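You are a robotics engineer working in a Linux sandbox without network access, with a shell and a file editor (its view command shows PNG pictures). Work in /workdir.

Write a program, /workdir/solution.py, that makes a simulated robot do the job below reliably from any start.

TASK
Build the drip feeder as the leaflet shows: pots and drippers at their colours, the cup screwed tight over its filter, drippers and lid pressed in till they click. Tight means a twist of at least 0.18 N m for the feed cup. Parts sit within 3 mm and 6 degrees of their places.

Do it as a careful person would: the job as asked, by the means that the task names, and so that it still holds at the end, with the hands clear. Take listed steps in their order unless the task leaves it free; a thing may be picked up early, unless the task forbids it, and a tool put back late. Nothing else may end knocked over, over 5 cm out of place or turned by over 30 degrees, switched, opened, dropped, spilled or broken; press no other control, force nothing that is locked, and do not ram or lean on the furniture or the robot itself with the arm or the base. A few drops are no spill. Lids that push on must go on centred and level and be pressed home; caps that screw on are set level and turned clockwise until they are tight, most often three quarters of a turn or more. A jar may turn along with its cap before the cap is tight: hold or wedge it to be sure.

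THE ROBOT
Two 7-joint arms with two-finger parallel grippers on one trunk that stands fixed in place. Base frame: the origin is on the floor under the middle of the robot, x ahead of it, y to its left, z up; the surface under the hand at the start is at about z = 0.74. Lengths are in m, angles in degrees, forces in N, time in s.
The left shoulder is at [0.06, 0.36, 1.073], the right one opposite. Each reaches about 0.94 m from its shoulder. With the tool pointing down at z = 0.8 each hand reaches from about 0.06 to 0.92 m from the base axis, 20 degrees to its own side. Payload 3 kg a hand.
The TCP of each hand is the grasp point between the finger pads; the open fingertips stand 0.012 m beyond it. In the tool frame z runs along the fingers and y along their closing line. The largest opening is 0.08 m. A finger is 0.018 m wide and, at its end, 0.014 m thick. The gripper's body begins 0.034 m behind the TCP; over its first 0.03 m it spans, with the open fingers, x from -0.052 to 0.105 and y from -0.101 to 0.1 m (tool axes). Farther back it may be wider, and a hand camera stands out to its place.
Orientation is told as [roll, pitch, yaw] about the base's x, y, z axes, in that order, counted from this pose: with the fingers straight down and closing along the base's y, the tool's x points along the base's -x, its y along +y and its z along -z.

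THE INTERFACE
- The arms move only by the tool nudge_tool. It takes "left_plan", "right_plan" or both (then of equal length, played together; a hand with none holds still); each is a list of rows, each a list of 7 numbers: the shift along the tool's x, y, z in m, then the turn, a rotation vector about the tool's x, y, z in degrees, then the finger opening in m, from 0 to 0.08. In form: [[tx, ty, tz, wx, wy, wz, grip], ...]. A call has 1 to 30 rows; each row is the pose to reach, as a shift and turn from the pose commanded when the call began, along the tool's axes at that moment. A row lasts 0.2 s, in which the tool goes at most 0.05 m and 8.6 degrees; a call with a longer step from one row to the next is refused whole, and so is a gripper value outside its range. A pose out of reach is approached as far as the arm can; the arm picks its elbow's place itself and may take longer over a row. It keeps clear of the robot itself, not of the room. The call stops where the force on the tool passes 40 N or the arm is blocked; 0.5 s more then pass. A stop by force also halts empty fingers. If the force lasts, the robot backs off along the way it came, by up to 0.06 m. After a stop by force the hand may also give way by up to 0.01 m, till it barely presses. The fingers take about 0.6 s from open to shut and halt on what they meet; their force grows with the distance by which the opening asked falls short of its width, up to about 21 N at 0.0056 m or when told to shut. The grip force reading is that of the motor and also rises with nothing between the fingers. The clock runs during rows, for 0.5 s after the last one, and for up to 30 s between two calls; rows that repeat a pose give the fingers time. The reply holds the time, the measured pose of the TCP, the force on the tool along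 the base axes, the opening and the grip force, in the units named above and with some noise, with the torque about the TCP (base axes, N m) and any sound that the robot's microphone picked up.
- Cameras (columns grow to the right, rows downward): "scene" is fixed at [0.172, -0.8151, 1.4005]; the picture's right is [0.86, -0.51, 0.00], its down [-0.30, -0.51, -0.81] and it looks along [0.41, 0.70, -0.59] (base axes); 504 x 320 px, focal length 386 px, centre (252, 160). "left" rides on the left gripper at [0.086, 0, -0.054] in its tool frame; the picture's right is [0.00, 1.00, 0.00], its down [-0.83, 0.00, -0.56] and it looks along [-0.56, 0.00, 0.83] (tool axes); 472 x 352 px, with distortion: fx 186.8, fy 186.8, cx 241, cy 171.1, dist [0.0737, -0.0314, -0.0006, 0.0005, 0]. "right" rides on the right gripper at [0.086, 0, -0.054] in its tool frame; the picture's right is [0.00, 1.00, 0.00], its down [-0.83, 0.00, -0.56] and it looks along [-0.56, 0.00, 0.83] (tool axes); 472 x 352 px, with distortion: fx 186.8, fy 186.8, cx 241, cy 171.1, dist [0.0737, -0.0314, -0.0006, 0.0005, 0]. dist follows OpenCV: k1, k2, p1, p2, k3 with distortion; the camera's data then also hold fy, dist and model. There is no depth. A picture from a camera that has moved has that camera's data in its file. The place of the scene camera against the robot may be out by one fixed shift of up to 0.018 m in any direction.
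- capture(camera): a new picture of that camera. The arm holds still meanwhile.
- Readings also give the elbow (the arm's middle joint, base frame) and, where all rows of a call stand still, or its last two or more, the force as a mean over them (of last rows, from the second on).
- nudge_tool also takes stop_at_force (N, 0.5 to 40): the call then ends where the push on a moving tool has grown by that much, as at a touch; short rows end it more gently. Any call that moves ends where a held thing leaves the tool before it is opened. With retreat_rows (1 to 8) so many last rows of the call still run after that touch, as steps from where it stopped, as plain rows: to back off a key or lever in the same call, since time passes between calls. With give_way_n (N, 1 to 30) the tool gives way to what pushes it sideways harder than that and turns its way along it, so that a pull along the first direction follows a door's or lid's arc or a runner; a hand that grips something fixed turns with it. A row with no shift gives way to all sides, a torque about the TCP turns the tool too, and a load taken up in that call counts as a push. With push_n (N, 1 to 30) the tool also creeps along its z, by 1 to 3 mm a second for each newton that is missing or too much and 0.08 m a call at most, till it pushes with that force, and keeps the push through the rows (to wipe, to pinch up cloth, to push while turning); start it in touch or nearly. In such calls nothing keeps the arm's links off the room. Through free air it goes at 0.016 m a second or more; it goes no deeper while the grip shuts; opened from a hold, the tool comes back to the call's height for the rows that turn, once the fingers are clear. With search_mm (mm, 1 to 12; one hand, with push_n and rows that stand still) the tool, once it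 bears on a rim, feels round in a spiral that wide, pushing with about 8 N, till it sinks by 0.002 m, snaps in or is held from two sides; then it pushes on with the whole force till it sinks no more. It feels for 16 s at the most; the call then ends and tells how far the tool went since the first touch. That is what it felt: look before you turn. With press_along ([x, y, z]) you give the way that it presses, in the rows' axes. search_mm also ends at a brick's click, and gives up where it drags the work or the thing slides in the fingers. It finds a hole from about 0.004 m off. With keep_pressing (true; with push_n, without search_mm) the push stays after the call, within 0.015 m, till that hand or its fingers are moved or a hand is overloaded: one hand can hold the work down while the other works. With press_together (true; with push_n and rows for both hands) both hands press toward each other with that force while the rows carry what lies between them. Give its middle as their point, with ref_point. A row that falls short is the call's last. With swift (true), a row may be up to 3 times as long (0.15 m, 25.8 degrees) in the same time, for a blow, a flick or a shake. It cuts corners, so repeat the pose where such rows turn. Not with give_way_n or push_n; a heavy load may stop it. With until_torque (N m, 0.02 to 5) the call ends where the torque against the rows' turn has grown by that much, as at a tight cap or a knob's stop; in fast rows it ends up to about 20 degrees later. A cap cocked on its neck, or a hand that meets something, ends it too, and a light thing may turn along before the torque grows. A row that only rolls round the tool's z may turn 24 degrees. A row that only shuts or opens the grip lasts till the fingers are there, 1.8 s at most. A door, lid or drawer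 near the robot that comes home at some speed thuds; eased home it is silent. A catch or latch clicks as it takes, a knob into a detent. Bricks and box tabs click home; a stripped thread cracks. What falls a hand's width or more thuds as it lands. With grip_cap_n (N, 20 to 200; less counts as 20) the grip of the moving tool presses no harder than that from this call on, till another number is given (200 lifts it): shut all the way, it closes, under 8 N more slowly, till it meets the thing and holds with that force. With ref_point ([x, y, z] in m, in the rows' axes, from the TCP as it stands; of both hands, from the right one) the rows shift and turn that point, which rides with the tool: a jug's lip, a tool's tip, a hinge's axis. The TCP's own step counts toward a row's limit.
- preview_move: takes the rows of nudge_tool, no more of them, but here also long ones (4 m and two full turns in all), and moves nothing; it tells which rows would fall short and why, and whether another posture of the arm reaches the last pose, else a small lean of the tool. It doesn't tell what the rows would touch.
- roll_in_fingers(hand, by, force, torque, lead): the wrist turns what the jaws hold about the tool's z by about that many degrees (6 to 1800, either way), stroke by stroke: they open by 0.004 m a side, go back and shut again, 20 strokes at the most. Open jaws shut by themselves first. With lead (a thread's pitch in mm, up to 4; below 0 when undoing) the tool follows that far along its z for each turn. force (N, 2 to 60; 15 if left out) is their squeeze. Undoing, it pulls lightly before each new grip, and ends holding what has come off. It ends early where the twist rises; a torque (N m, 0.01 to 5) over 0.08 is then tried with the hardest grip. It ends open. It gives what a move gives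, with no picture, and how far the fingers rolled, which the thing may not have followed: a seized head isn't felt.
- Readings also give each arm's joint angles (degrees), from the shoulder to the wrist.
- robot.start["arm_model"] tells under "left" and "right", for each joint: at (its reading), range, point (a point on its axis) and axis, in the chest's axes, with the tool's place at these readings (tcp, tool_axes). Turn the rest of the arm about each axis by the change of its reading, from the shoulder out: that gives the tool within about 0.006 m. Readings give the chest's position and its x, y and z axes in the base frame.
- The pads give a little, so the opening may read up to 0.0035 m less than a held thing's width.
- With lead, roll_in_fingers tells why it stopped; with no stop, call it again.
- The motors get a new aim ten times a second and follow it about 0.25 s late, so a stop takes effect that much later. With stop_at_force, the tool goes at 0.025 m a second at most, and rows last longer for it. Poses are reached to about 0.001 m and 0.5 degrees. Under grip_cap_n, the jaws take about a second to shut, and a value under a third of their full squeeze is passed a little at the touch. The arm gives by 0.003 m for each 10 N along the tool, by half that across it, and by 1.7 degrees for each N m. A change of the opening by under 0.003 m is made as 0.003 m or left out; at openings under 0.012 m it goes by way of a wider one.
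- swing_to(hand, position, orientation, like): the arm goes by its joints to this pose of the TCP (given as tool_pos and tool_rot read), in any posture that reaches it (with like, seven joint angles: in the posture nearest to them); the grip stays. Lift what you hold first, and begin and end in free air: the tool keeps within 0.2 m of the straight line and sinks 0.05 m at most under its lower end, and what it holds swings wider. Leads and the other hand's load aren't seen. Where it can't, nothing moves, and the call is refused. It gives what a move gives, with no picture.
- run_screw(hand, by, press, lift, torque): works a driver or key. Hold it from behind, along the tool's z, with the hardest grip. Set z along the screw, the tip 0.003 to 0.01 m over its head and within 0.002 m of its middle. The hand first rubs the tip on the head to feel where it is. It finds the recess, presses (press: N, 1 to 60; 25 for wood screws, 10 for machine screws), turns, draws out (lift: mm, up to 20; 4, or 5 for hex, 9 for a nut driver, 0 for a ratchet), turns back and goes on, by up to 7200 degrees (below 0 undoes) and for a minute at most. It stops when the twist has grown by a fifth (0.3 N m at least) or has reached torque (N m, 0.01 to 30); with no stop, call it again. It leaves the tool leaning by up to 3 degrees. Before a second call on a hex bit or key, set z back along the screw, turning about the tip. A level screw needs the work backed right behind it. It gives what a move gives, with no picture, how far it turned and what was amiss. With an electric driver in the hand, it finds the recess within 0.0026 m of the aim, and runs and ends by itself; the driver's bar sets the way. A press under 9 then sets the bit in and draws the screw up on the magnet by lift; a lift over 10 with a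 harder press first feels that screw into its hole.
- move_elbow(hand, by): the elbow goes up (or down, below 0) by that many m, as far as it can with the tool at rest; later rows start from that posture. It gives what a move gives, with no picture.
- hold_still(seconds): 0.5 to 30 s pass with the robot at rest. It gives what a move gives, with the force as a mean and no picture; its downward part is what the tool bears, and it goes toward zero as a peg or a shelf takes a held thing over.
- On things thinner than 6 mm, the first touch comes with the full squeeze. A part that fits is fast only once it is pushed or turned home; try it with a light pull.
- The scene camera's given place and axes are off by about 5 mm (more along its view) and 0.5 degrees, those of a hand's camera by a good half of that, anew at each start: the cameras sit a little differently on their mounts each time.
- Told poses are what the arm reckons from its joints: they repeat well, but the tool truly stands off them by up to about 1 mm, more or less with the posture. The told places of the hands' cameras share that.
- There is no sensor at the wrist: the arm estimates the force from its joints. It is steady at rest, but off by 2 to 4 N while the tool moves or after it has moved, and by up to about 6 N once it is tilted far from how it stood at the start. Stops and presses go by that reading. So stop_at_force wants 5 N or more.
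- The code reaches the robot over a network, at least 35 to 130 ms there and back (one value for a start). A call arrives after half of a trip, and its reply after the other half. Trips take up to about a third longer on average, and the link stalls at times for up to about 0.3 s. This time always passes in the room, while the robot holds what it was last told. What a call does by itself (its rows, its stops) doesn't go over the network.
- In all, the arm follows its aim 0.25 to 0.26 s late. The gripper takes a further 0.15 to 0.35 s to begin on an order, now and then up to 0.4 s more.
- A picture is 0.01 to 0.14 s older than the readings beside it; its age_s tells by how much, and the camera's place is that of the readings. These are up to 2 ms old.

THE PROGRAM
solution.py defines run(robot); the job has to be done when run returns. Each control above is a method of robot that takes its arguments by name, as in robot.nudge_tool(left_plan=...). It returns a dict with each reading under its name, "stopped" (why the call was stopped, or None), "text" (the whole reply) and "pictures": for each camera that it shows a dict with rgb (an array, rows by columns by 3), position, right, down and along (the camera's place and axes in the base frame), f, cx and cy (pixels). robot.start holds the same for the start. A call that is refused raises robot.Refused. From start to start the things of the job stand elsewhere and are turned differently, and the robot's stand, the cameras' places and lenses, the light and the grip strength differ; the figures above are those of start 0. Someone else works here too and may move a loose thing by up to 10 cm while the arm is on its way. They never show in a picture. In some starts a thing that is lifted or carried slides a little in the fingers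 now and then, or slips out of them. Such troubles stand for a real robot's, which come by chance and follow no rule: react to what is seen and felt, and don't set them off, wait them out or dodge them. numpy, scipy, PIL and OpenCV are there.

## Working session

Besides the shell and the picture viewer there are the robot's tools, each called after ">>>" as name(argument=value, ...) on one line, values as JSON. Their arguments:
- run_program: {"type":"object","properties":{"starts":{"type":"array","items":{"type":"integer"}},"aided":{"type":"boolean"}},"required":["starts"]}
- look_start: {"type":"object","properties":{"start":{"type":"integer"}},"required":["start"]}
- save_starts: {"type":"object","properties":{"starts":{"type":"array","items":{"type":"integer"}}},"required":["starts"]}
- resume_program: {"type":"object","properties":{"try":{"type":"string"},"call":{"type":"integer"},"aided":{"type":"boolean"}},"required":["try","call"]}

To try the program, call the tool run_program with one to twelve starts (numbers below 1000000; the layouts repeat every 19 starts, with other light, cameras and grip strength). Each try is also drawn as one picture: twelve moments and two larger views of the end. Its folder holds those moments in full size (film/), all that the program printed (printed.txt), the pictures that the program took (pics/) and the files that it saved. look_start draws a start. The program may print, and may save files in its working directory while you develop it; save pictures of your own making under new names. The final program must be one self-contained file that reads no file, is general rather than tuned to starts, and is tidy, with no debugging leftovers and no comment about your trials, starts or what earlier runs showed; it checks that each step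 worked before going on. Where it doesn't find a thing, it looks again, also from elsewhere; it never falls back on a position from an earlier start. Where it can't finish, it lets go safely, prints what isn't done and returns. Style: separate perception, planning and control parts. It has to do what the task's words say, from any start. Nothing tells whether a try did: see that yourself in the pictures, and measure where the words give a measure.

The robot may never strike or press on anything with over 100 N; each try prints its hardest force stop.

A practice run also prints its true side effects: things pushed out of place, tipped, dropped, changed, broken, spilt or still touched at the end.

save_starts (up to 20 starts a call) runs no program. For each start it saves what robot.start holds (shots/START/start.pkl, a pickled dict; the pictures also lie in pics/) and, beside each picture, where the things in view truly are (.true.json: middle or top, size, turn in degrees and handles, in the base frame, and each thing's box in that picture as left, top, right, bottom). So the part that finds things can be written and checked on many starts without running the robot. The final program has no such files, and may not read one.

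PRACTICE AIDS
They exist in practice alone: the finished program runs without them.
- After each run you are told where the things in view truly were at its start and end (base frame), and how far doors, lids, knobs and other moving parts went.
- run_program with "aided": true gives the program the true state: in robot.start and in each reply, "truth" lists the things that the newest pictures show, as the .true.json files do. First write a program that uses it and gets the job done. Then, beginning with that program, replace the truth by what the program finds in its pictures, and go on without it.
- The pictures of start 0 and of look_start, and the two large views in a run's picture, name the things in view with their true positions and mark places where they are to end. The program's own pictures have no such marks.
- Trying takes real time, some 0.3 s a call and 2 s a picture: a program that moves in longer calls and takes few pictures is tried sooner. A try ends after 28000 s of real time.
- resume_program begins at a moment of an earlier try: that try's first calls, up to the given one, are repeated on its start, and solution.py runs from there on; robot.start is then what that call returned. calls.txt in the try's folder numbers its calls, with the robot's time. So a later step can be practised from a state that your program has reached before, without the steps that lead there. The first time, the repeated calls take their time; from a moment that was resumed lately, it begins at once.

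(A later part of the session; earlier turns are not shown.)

View /workdir/view/s0_scene.png

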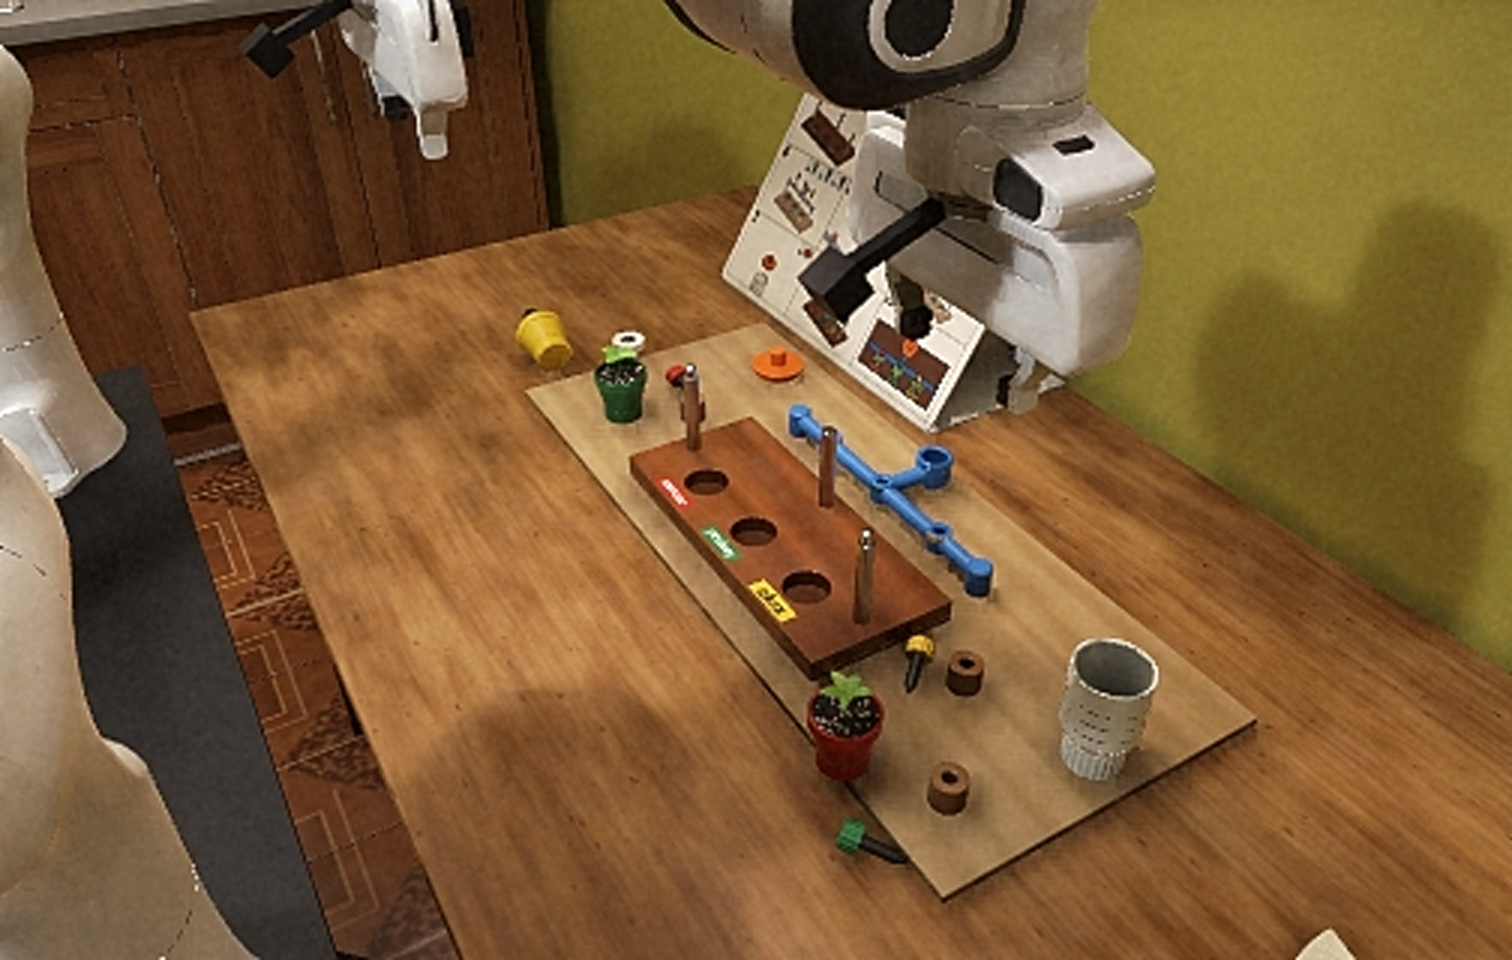

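View /workdir/view/s0_left.png

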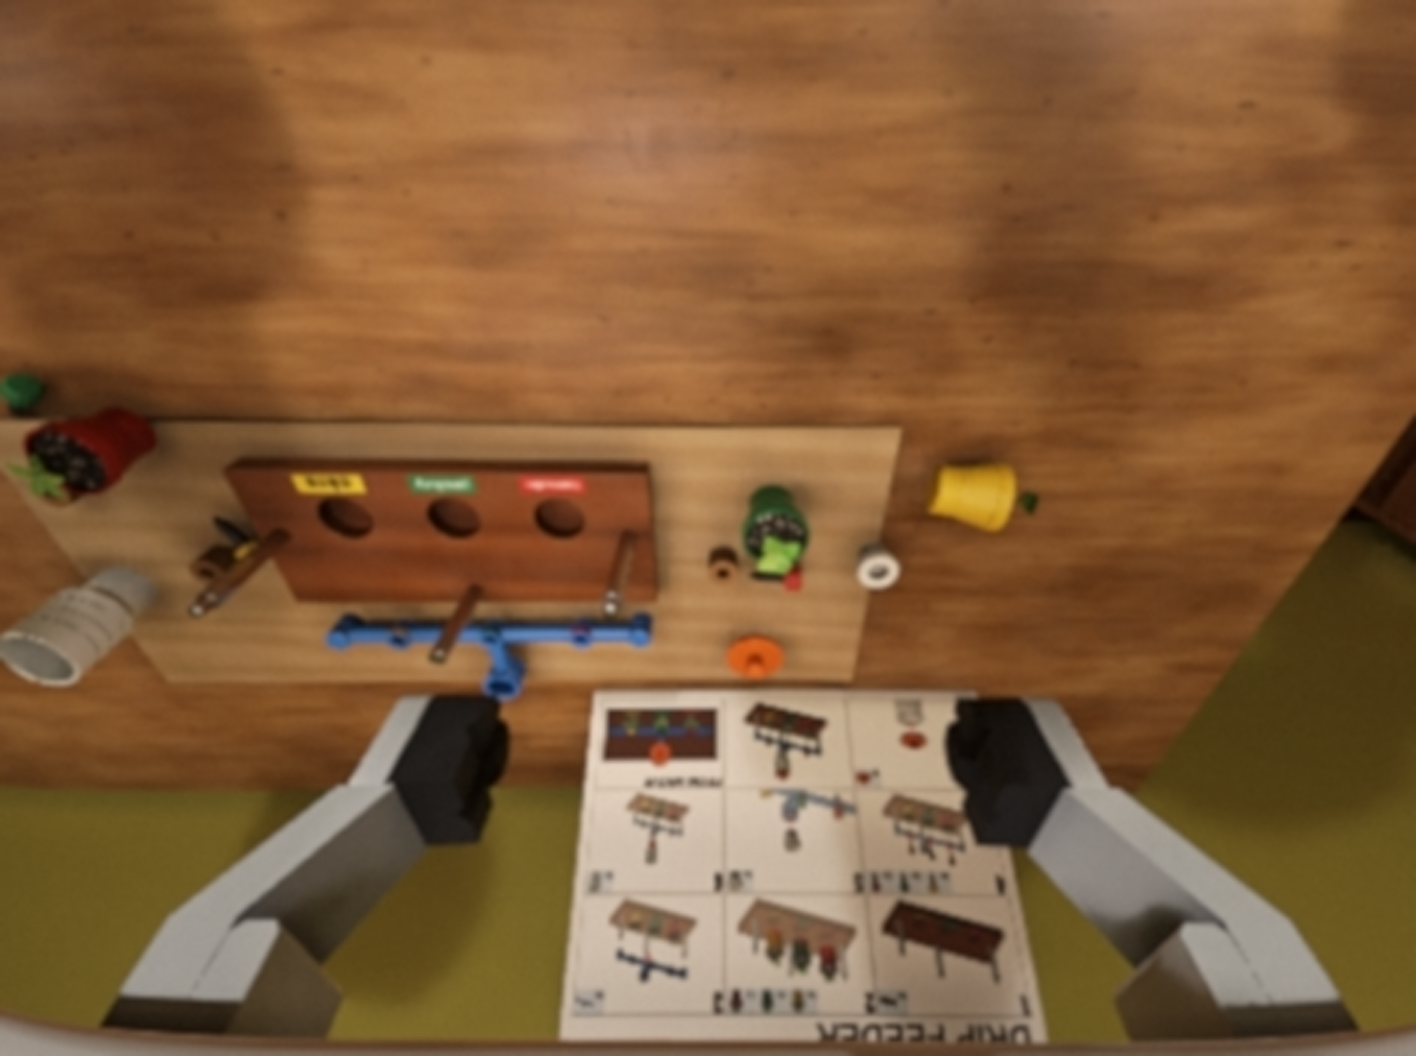

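View /workdir/view/s0_right.png

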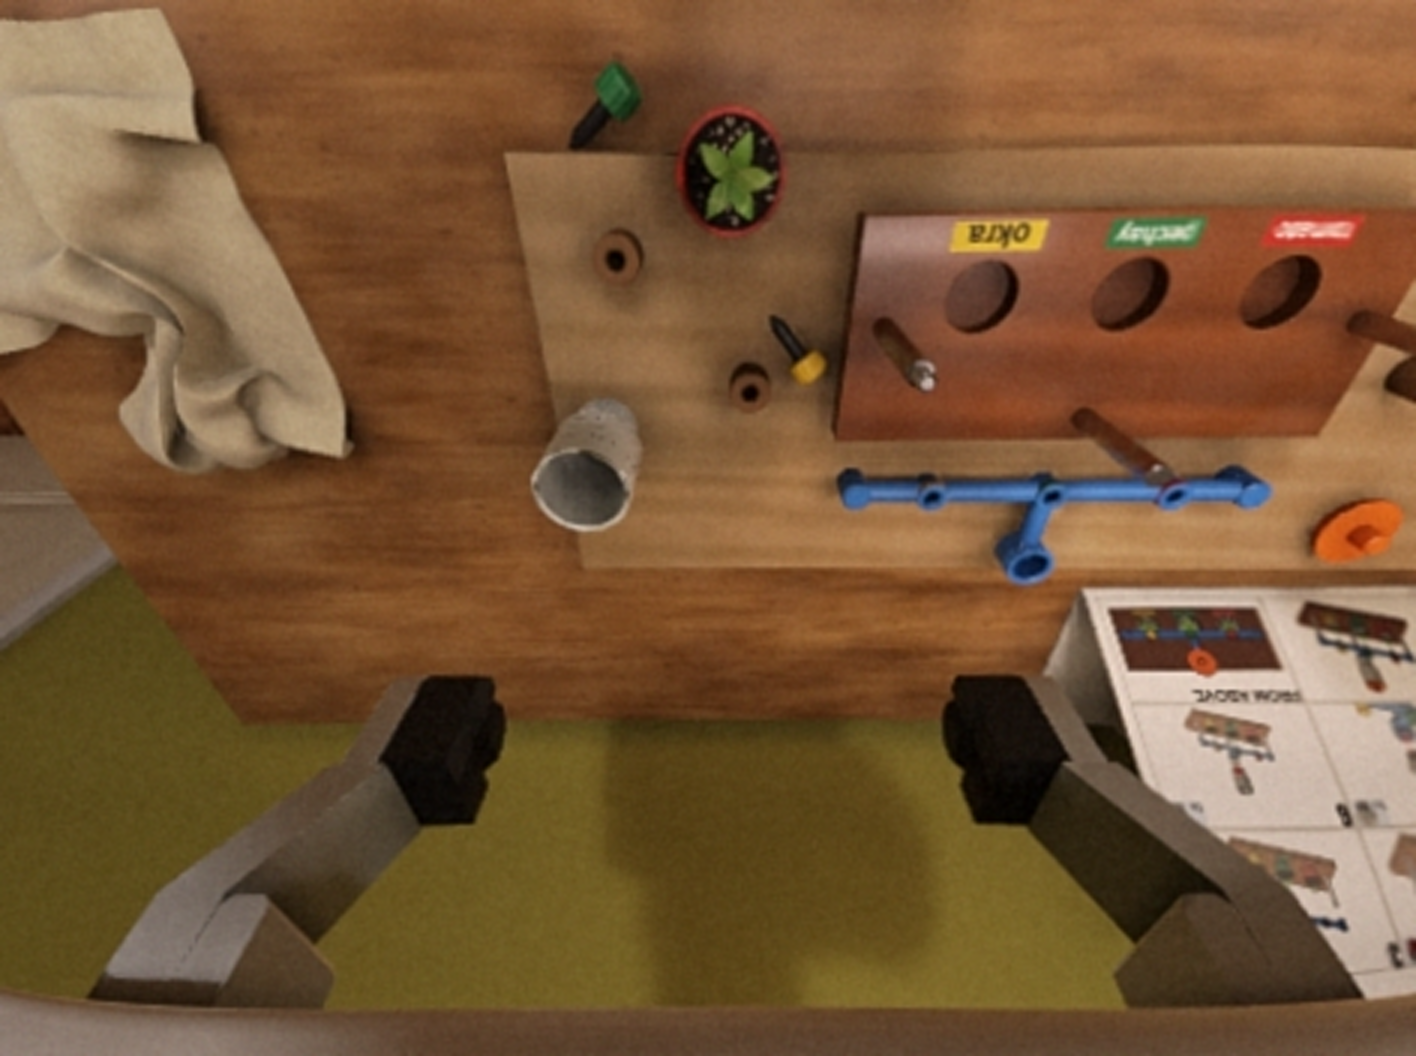

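```bash
cd /workdir; python3 -c "
import cv2,numpy as np
def mont(starts,name):
    rows=[]
    for s in starts:
        ims=[cv2.imread(f'shots/{s}/pics/000_{c}.png') for c in ['scene','left','right']]
        print(s,[i.shape for i in ims])
        ims=[cv2.copyMakeBorder(i,0,352-i.shape[0],0,0,cv2.BORDER_CONSTANT) for i in ims]
        r=np.hstack(ims); cv2.putText(r,str(s),(5,25),0,1,(255,255,255),2); rows.append(r)
    cv2.imwrite(name,np.vstack(rows))
mont([1,2,3,4],'view/m1.png');mont([5,6,7,8],'view/m2.png');mont([9,10,11,12],'view/m3.png');mont([13,14,15,16],'view/m4.png');mont([17,18],'view/m5.png')
"
```

```text
1 [(320, 504, 3), (352, 472, 3), (352, 472, 3)]
2 [(320, 504, 3), (352, 472, 3), (352, 472, 3)]
3 [(320, 504, 3), (352, 472, 3), (352, 472, 3)]
4 [(320, 504, 3), (352, 472, 3), (352, 472, 3)]
5 [(320, 504, 3), (352, 472, 3), (352, 472, 3)]
6 [(320, 504, 3), (352, 472, 3), (352, 472, 3)]
7 [(320, 504, 3), (352, 472, 3), (352, 472, 3)]
8 [(320, 504, 3), (352, 472, 3), (352, 472, 3)]
9 [(320, 504, 3), (352, 472, 3), (352, 472, 3)]
10 [(320, 504, 3), (352, 472, 3), (352, 472, 3)]
11 [(320, 504, 3), (352, 472, 3), (352, 472, 3)]
12 [(320, 504, 3), (352, 472, 3), (352, 472, 3)]
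13 [(320, 504, 3), (352, 472, 3), (352, 472, 3)]
14 [(320, 504, 3), (352, 472, 3), (352, 472, 3)]
15 [(320, 504, 3), (352, 472, 3), (352, 472, 3)]
16 [(320, 504, 3), (352, 472, 3), (352, 472, 3)]
17 [(320, 504, 3), (352, 472, 3), (352, 472, 3)]
18 [(320, 504, 3), (352, 472, 3), (352, 472, 3)]
```

View /workdir/view/m1.png

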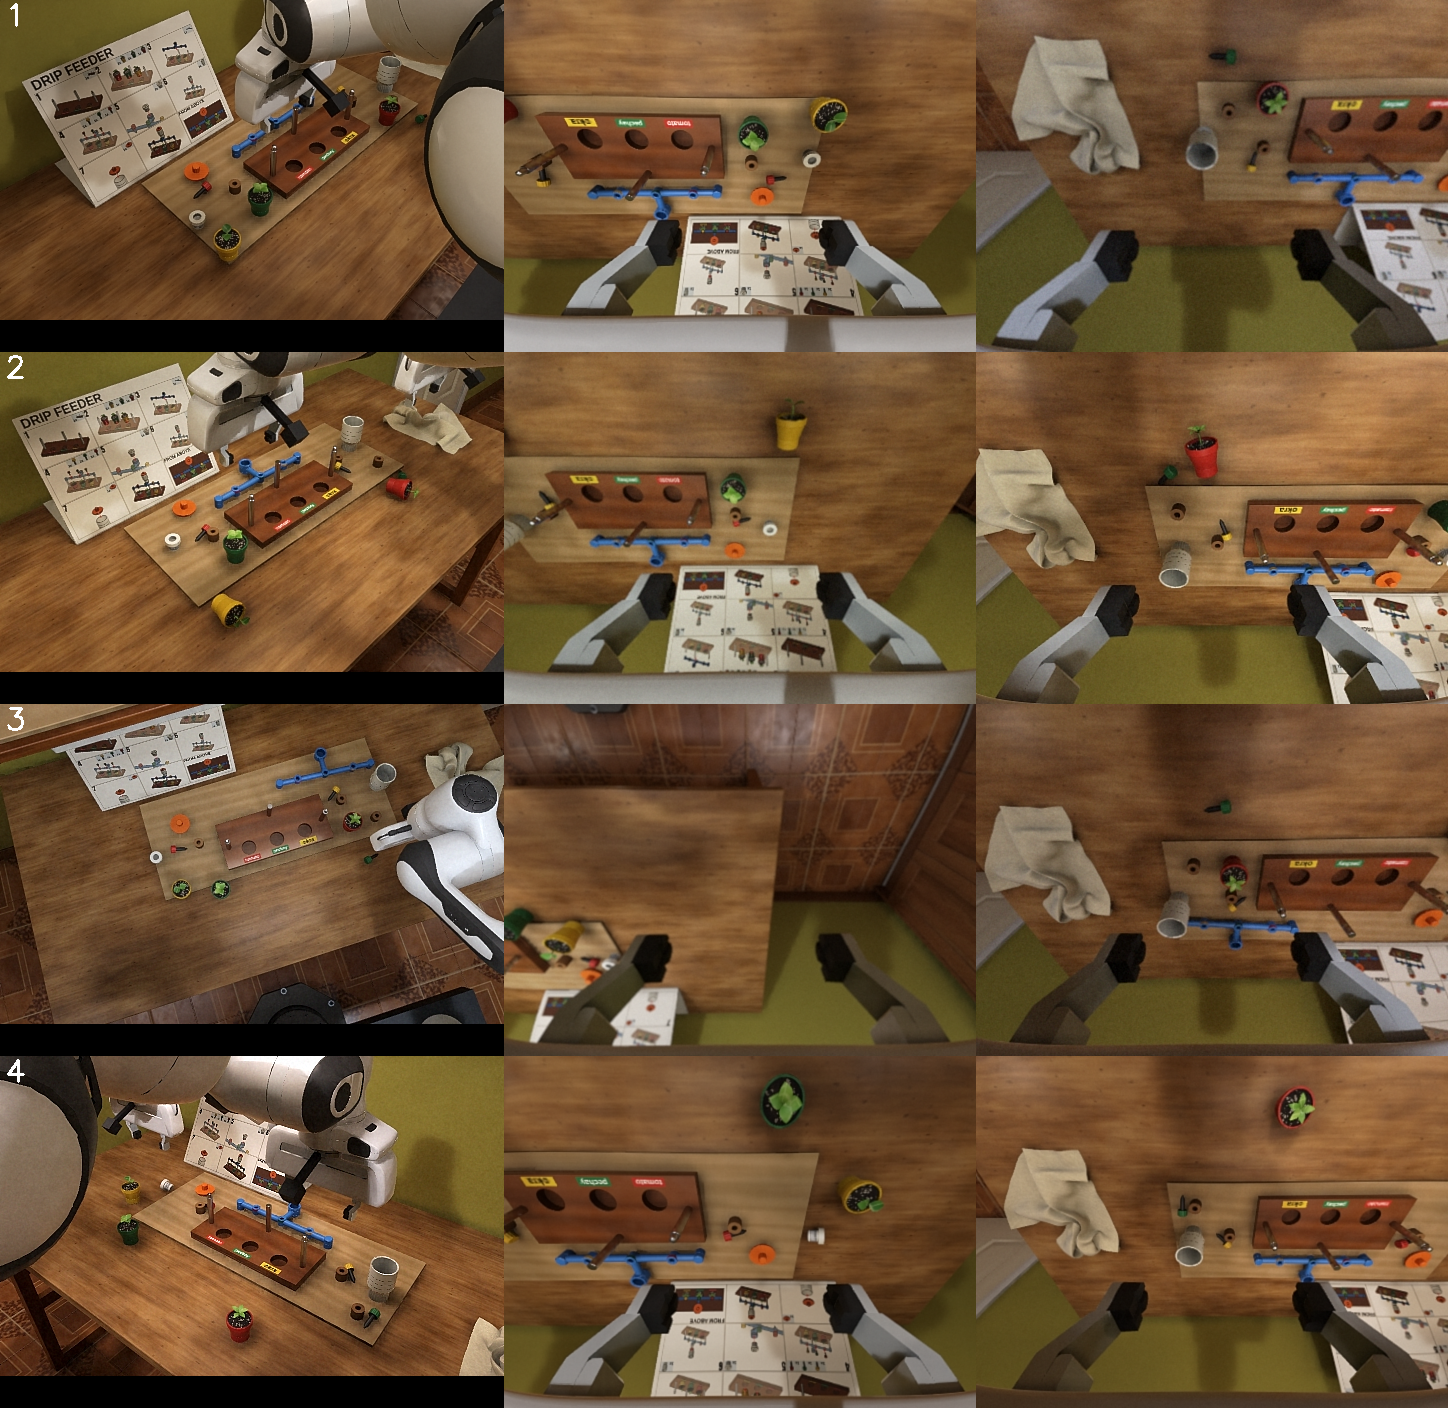

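View /workdir/view/m2.png

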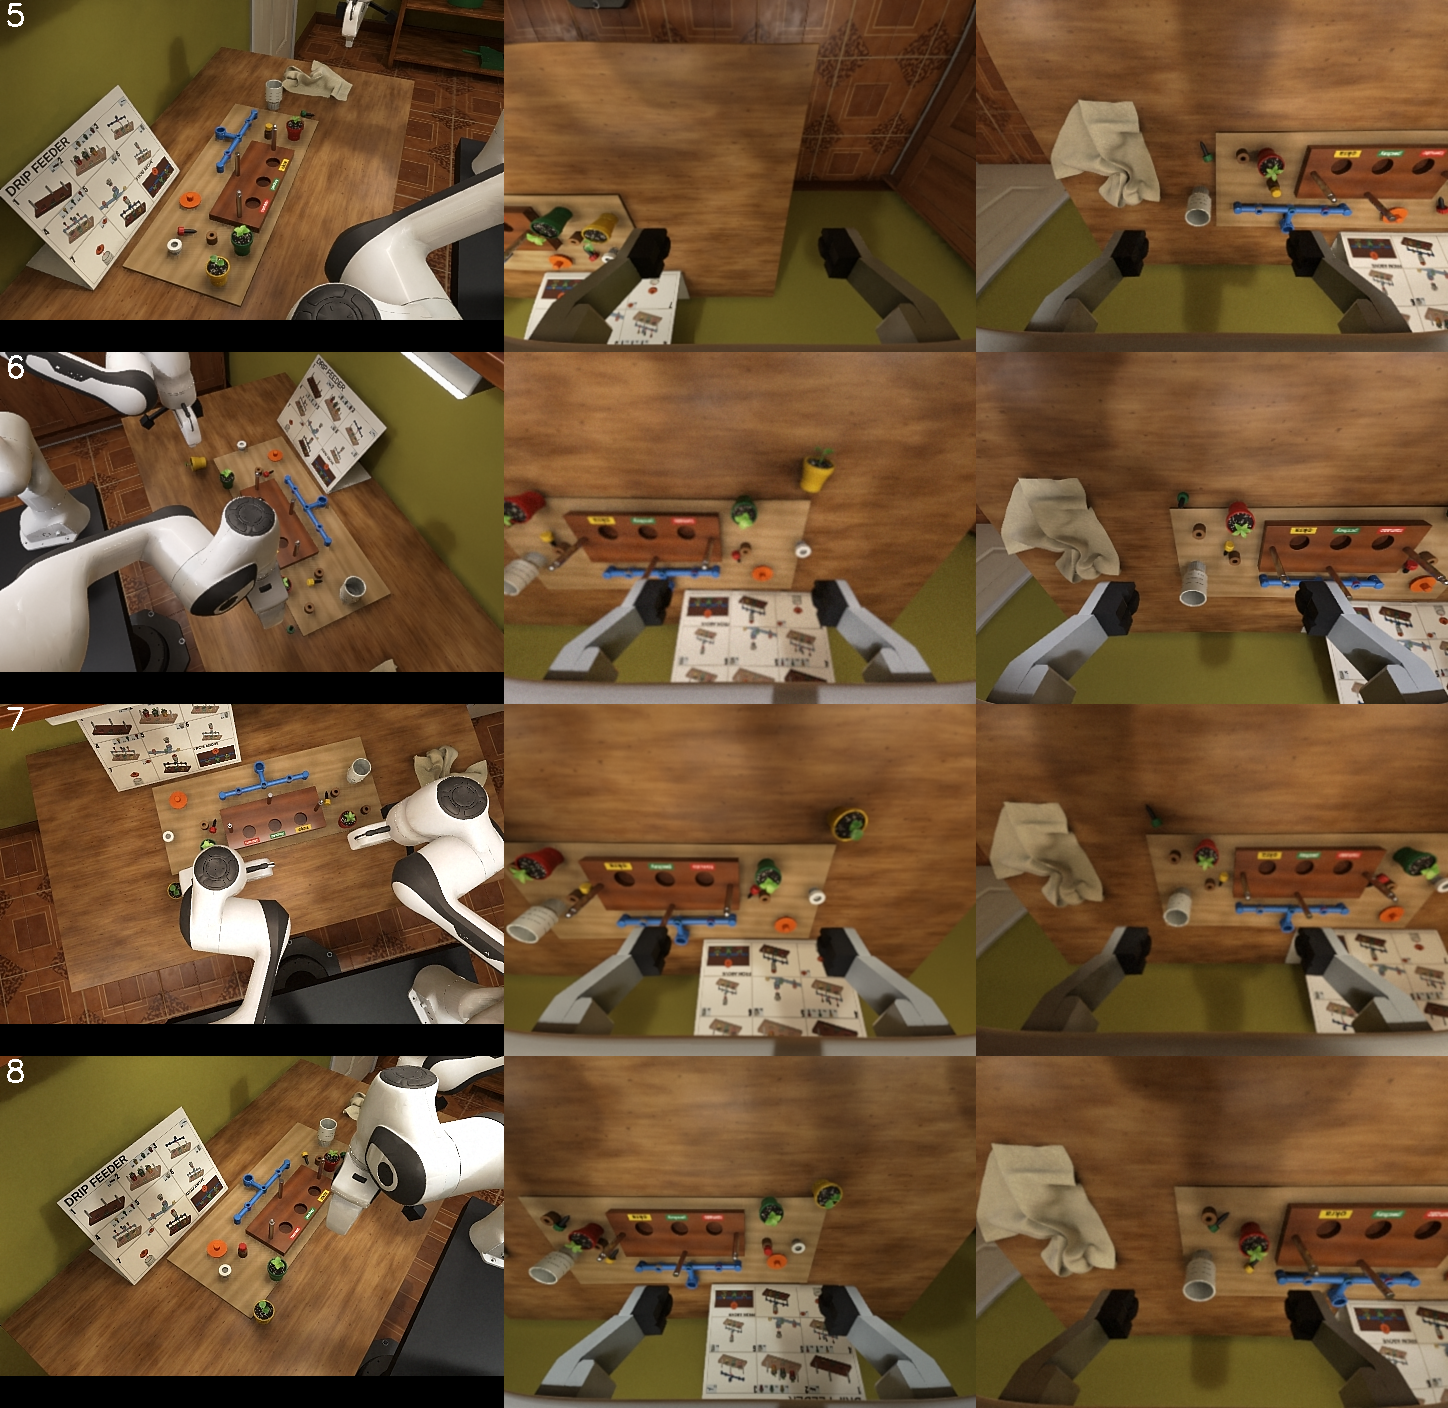

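View /workdir/view/m3.png

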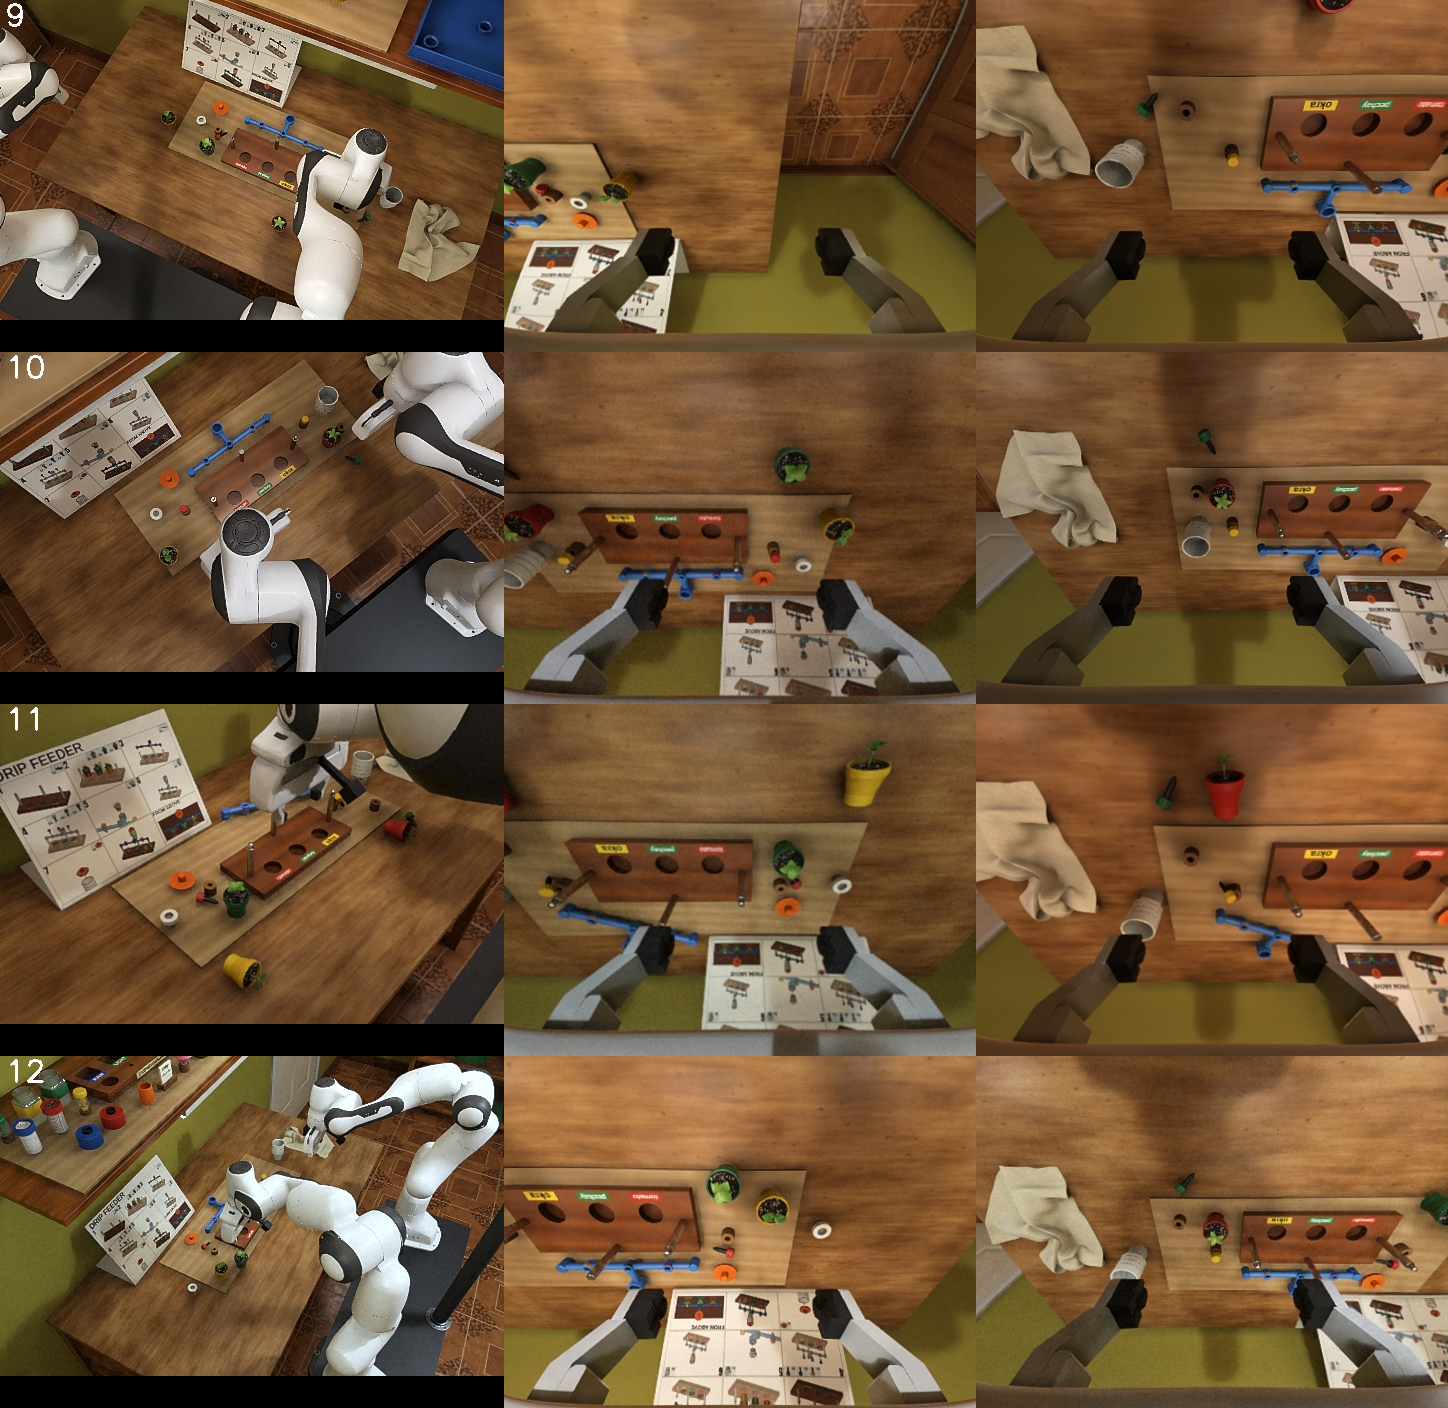

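View /workdir/view/m4.png

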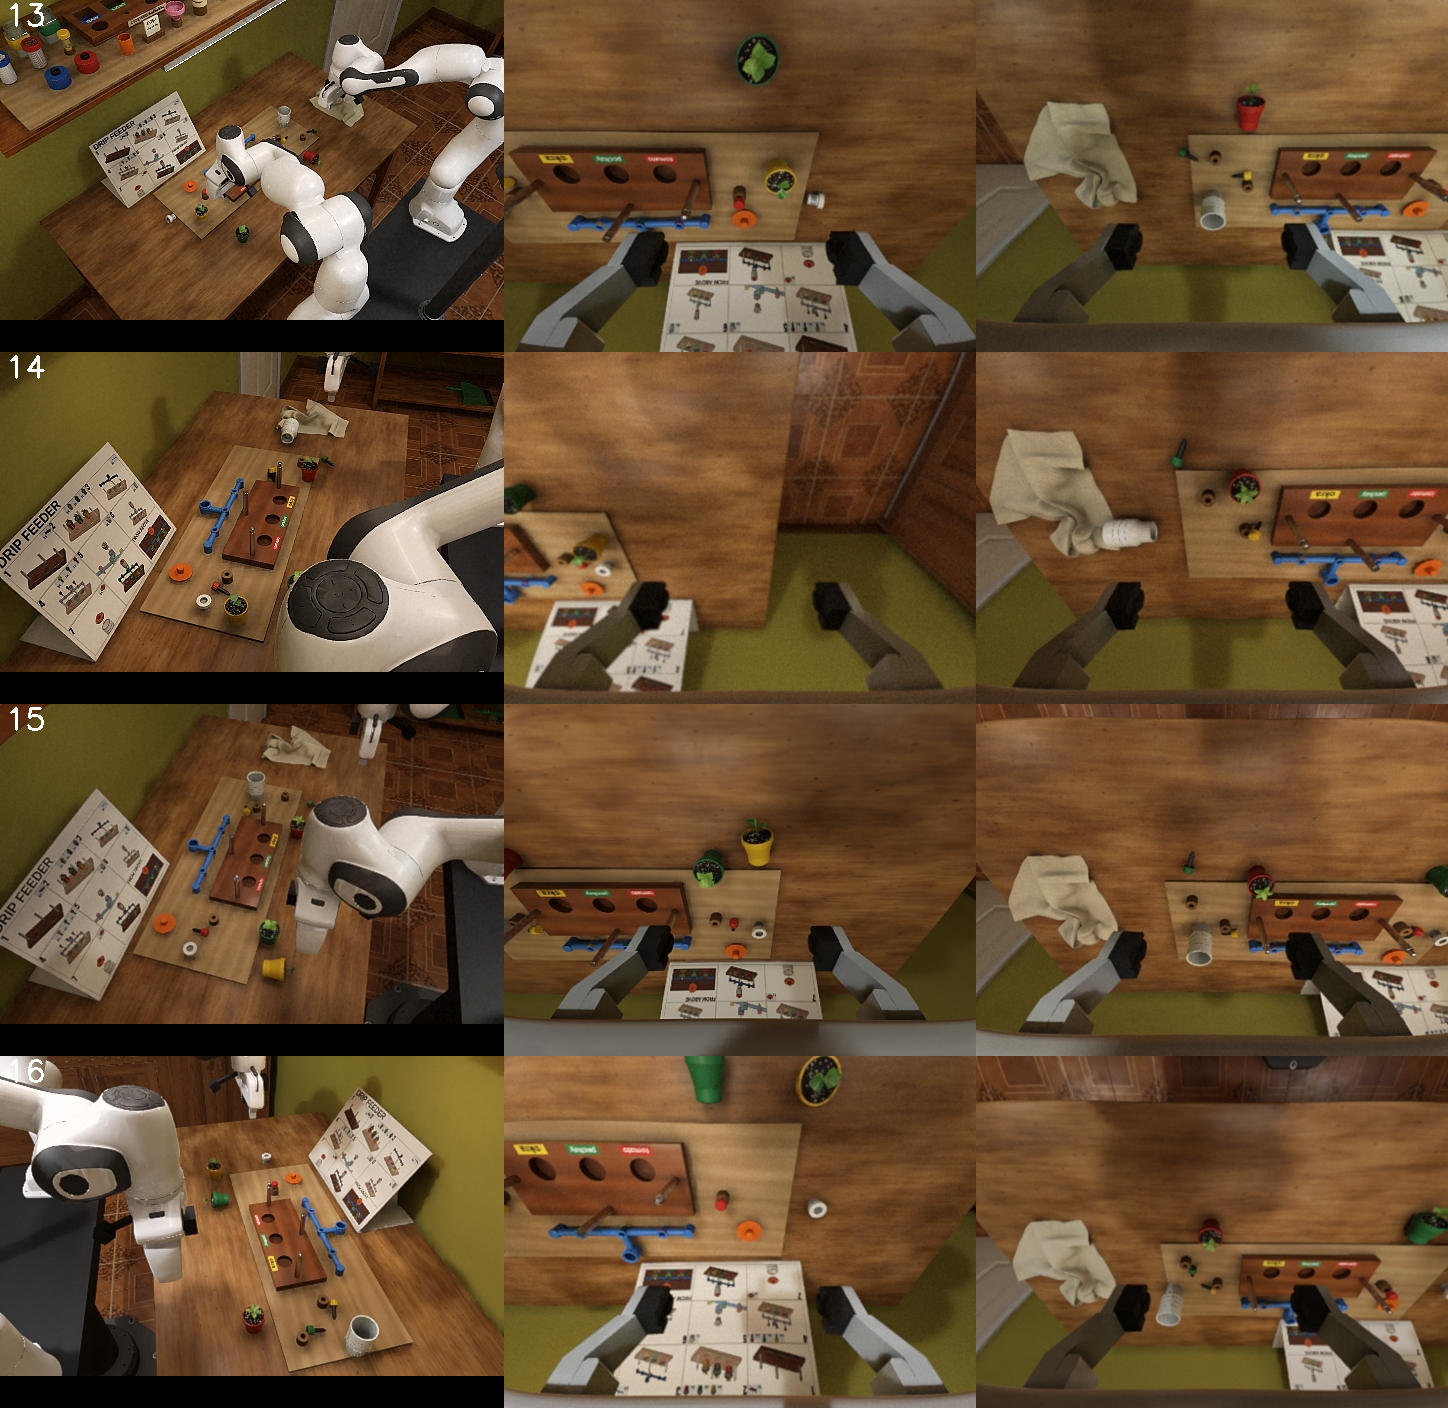

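>>> look_start(start=1)

```text
clock: 0.0
left_tool_pos: [0.5133, 0.1083, 1.047]
left_tool_rot: [0.0, 0.0, 0.1]
left_force: [0.0, 0.0, 0.0]
left_ft_torque: [0.0, 0.0, 0.0]
left_grip_width: 0.0801
left_finger_force: 0.1
left_joint angles: [24.4, -3.5, 4.6, 126.4, 0.4, 57.1, 28.9]
left_elbow: [0.1151, 0.3278, 1.3929]
right_tool_pos: [0.5317, -0.4245, 1.0843]
right_tool_rot: [0.0, -0.1, 0.1]
right_force: [0.0, 0.0, 0.0]
right_ft_torque: [0.0, 0.0, 0.0]
right_grip_width: 0.0801
right_finger_force: 0.1
right_joint angles: [-7.4, -12.9, -0.4, 131.0, -0.1, 61.8, -7.8]
right_elbow: [0.0701, -0.3621, 1.3991]
chest position: [0.0, 0.0, 1.073]
chest axes: [[1.0, 0.0004, 0.0], [-0.0004, 1.0, 0.0], [0.0, 0.0, 1.0]]
pictures: runs/002_start1/pics/000_scene.png, runs/002_start1/pics/000_right.png, runs/002_start1/pics/000_left.png
```

```bash
cd /workdir; cat shots/4/pics/000_left.true.json; echo; python3 -c "
import pickle
for s in range(19):
    d=pickle.load(open(f'shots/{s}/start.pkl','rb'))
    print(s,d['left_tool_rot'],d['right_tool_rot'],d['left_joint angles'],d['right_joint angles'],[ (d['pictures'][c]['cx'],d['pictures'][c]['cy'],d['pictures'][c]['f'],list(d['pictures'][c]['dist'])) for c in ['left']])
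"
```

```text
{"time_s": 0.0, "things": [{"name": "red seedling pot", "centre": [0.527, -0.23, 0.778], "size": [0.054, 0.054, 0.076], "yaw": -111.0, "tilt": 0, "foot_top_z": [0.74, 0.816], "box": [-21, 0, -11, 18]}, {"name": "green seedling pot", "centre": [0.593, 0.186, 0.778], "size": [0.054, 0.054, 0.076], "yaw": 86.0, "tilt": 0, "foot_top_z": [0.74, 0.816], "box": [255, 18, 302, 73]}, {"name": "yellow seedling pot", "centre": [0.721, 0.327, 0.778], "size": [0.054, 0.054, 0.076], "yaw": -89.0, "tilt": 0, "foot_top_z": [0.74, 0.816], "box": [332, 119, 380, 158]}, {"name": "blue feed rail", "centre": [0.903, -0.1, 0.766], "size": [0.302, 0.088, 0.034], "yaw": -90.0, "tilt": 0, "foot_top_z": [0.749, 0.783], "box": [51, 192, 202, 232]}, {"name": "feed filter", "centre": [0.822, 0.286, 0.755], "size": [0.034, 0.034, 0.03], "yaw": 17.0, "tilt": 75, "foot_top_z": [0.729, 0.781], "box": [304, 172, 321, 188]}, {"name": "red dripper", "centre": [0.814, 0.12, 0.757], "size": [0.022, 0.022, 0.048], "yaw": 12.0, "tilt": 77, "foot_top_z": [0.739, 0.775], "box": [219, 173, 243, 185]}, {"name": "green dripper", "centre": [0.71, -0.429, 0.757], "size": [0.022, 0.022, 0.048], "yaw": 88.0, "tilt": 77, "foot_top_z": [0.739, 0.775]}, {"name": "yellow dripper", "centre": [0.808, -0.336, 0.757], "size": [0.022, 0.022, 0.048], "yaw": 135.0, "tilt": 77, "foot_top_z": [0.739, 0.775], "box": [-3, 175, 16, 188]}, {"name": "feed cup", "centre": [0.791, -0.411, 0.794], "size": [0.058, 0.058, 0.09], "yaw": -105.0, "tilt": 0, "foot_top_z": [0.749, 0.839], "box": [-40, 157, -24, 190]}, {"name": "orange cup lid", "centre": [0.872, 0.178, 0.763], "size": [0.058, 0.058, 0.028], "yaw": -96.0, "tilt": 0, "foot_top_z": [0.749, 0.777], "box": [245, 188, 271, 209]}, {"name": "feeder stand", "centre": [0.757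, -0.1, 0.807], "size": [0.32, 0.137, 0.116], "yaw": -90.0, "tilt": 0, "foot_top_z": [0.749, 0.865], "box": [-37, 116, 203, 213]}, {"name": "feeder board", "centre": [0.81, -0.1, 0.756], "size": [0.72, 0.3, 0.033], "yaw": -90.0, "tilt": 0, "foot_top_z": [0.74, 0.773], "box": [-39, 96, 315, 224]}, {"name": "feeder leaflet", "centre": [1.072, 0.16, 0.873], "size": [0.42, 0.193, 0.265], "yaw": -90.0, "tilt": 0, "foot_top_z": [0.74, 1.005], "box": [147, 225, 356, 341]}]}
0 [0.0, -0.1, 0.2] [0.0, 0.0, 0.0] [32.5, -18.4, 7.0, 133.8, 2.4, 64.5, 38.3] [-3.8, -4.4, 0.6, 123.6, 0.0, 60.8, -3.2] [(241.0, 171.1, 186.8, [np.float64(0.0737), np.float64(-0.0314), np.float64(-0.0006), np.float64(0.0005), np.float64(0.0)])]
1 [0.0, 0.0, 0.1] [0.0, -0.1, 0.1] [24.4, -3.5, 4.6, 126.4, 0.4, 57.1, 28.9] [-7.4, -12.9, -0.4, 131.0, -0.1, 61.8, -7.8] [(241.0, 171.1, 186.8, [np.float64(0.0737), np.float64(-0.0314), np.float64(-0.0006), np.float64(0.0005), np.float64(0.0)])]
2 [0.0, 0.0, 0.0] [0.0, 0.0, 0.0] [5.2, -2.4, 7.1, 117.7, 0.3, 64.6, 12.2] [10.3, -4.0, 5.0, 128.6, 0.4, 55.4, 15.1] [(241.0, 171.1, 186.8, [np.float64(0.0737), np.float64(-0.0314), np.float64(-0.0006), np.float64(0.0005), np.float64(0.0)])]
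3 [0.0, 0.0, 0.0] [0.0, 0.0, 0.0] [-33.9, -16.1, 0.9, 148.2, 0.3, 47.9, -33.2] [2.2, 0.4, -1.3, 123.6, 0.0, 56.0, 0.9] [(241.0, 171.1, 186.8, [np.float64(0.0737), np.float64(-0.0314), np.float64(-0.0006), np.float64(0.0005), np.float64(0.0)])]
4 [0.0, 0.0, 0.1] [0.0, 0.0, 0.0] [14.7, 20.5, 5.5, 99.2, -2.2, 60.3, 21.0] [1.8, -2.1, -0.7, 119.3, -0.1, 62.8, 1.1] [(241.0, 171.1, 186.8, [np.float64(0.0737), np.float64(-0.0314), np.float64(-0.0006), np.float64(0.0005), np.float64(0.0)])]
5 [0.0, 0.0, 0.1] [0.0, 0.0, 0.1] [-34.1, -18.1, 0.7, 146.7, 0.3, 51.5, -33.6] [-5.6, -10.0, 0.3, 130.3, 0.1, 59.7, -5.4] [(241.0, 171.1, 186.8, [np.float64(0.0737), np.float64(-0.0314), np.float64(-0.0006), np.float64(0.0005), np.float64(0.0)])]
6 [0.0, 0.0, 0.1] [0.0, 0.0, 0.0] [5.9, -13.7, 5.7, 136.1, 1.6, 57.6, 10.7] [11.7, -12.4, 7.0, 137.7, 1.8, 54.6, 17.4] [(241.0, 171.1, 186.8, [np.float64(0.0737), np.float64(-0.0314), np.float64(-0.0006), np.float64(0.0005), np.float64(0.0)])]
7 [0.0, 0.0, 0.0] [0.1, 0.0, -0.1] [15.8, -6.3, 5.9, 129.0, 0.8, 57.2, 21.2] [12.9, -8.7, 5.8, 125.8, 1.1, 62.8, 18.2] [(241.0, 171.1, 186.8, [np.float64(0.0737), np.float64(-0.0314), np.float64(-0.0006), np.float64(0.0005), np.float64(0.0)])]
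8 [0.0, 0.0, 0.0] [0.0, 0.1, 0.1] [32.3, -17.3, 7.8, 132.7, 2.5, 64.5, 38.6] [-5.1, -18.0, 1.3, 148.9, 0.6, 49.2, -4.3] [(241.0, 171.1, 186.8, [np.float64(0.0737), np.float64(-0.0314), np.float64(-0.0006), np.float64(0.0005), np.float64(0.0)])]
9 [0.0, 0.0, 0.0] [0.0, 0.0, 0.0] [-30.1, -20.5, 0.3, 144.2, 0.1, 56.4, -29.8] [0.5, -6.6, 0.7, 132.7, 0.1, 53.9, 1.1] [(241.0, 171.1, 186.8, [np.float64(0.0737), np.float64(-0.0314), np.float64(-0.0006), np.float64(0.0005), np.float64(0.0)])]
10 [0.0, 0.0, 0.1] [0.0, 0.0, 0.0] [30.6, -1.9, 5.3, 126.9, 0.2, 54.9, 35.9] [-0.7, -14.5, 0.8, 134.1, 0.2, 60.4, 0.0] [(241.0, 171.1, 186.8, [np.float64(0.0737), np.float64(-0.0314), np.float64(-0.0006), np.float64(0.0005), np.float64(0.0)])]
11 [0.0, 0.1, 0.1] [0.0, 0.1, -0.1] [28.0, 0.0, 8.7, 126.7, 0.0, 53.3, 36.8] [-0.5, -14.1, 1.0, 146.2, 0.4, 48.0, 0.3] [(241.0, 171.1, 186.8, [np.float64(0.0737), np.float64(-0.0314), np.float64(-0.0006), np.float64(0.0005), np.float64(0.0)])]
12 [0.0, 0.0, 0.0] [0.0, 0.0, 0.0] [16.4, 0.2, 6.8, 126.5, 0.0, 53.3, 23.2] [1.2, -22.5, 4.7, 144.4, 2.1, 58.1, 4.4] [(241.0, 171.1, 186.8, [np.float64(0.0737), np.float64(-0.0314), np.float64(-0.0006), np.float64(0.0005), np.float64(0.0)])]
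13 [0.0, 0.0, 0.0] [0.0, 0.0, 0.0] [8.7, -0.7, 5.7, 129.0, 0.1, 51.6, 14.3] [2.3, -11.6, 4.6, 131.8, 1.1, 59.8, 6.3] [(241.0, 171.1, 186.8, [np.float64(0.0737), np.float64(-0.0314), np.float64(-0.0006), np.float64(0.0005), np.float64(0.0)])]
14 [0.0, 0.0, 0.0] [0.0, 0.0, 0.0] [-29.5, -21.5, 0.2, 142.8, 0.1, 58.7, -29.3] [-3.1, -10.3, 0.3, 135.5, 0.0, 54.7, -2.9] [(241.0, 171.1, 186.8, [np.float64(0.0737), np.float64(-0.0314), np.float64(-0.0006), np.float64(0.0005), np.float64(0.0)])]
15 [0.0, 0.2, 0.0] [0.0, 0.0, 0.1] [20.0, 3.1, 4.8, 125.6, -0.2, 51.4, 24.9] [-4.7, -15.7, 0.7, 141.7, 0.2, 53.9, -4.2] [(241.0, 171.1, 186.8, [np.float64(0.0737), np.float64(-0.0314), np.float64(-0.0006), np.float64(0.0005), np.float64(0.0)])]
16 [0.1, 0.1, 0.1] [0.0, -0.2, 0.2] [12.9, 15.6, 5.5, 100.6, -1.8, 63.9, 19.1] [1.8, -33.4, 4.5, 154.9, 2.9, 58.3, 3.9] [(241.0, 171.1, 186.8, [np.float64(0.0737), np.float64(-0.0314), np.float64(-0.0006), np.float64(0.0005), np.float64(0.0)])]
17 [0.0, 0.0, 0.1] [0.1, 0.1, -0.1] [25.9, 23.2, 4.0, 90.2, -1.7, 66.6, 30.2] [-10.8, -30.6, -0.4, 146.9, -0.2, 63.9, -11.0] [(241.0, 171.1, 186.8, [np.float64(0.0737), np.float64(-0.0314), np.float64(-0.0006), np.float64(0.0005), np.float64(0.0)])]
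18 [0.0, 0.0, 0.0] [0.0, 0.0, 0.1] [0.8, -14.3, 4.3, 145.5, 1.4, 48.7, 4.0] [6.7, 0.2, 5.0, 114.3, 0.0, 65.5, 11.6] [(241.0, 171.1, 186.8, [np.float64(0.0737), np.float64(-0.0314), np.float64(-0.0006), np.float64(0.0005), np.float64(0.0)])]
```

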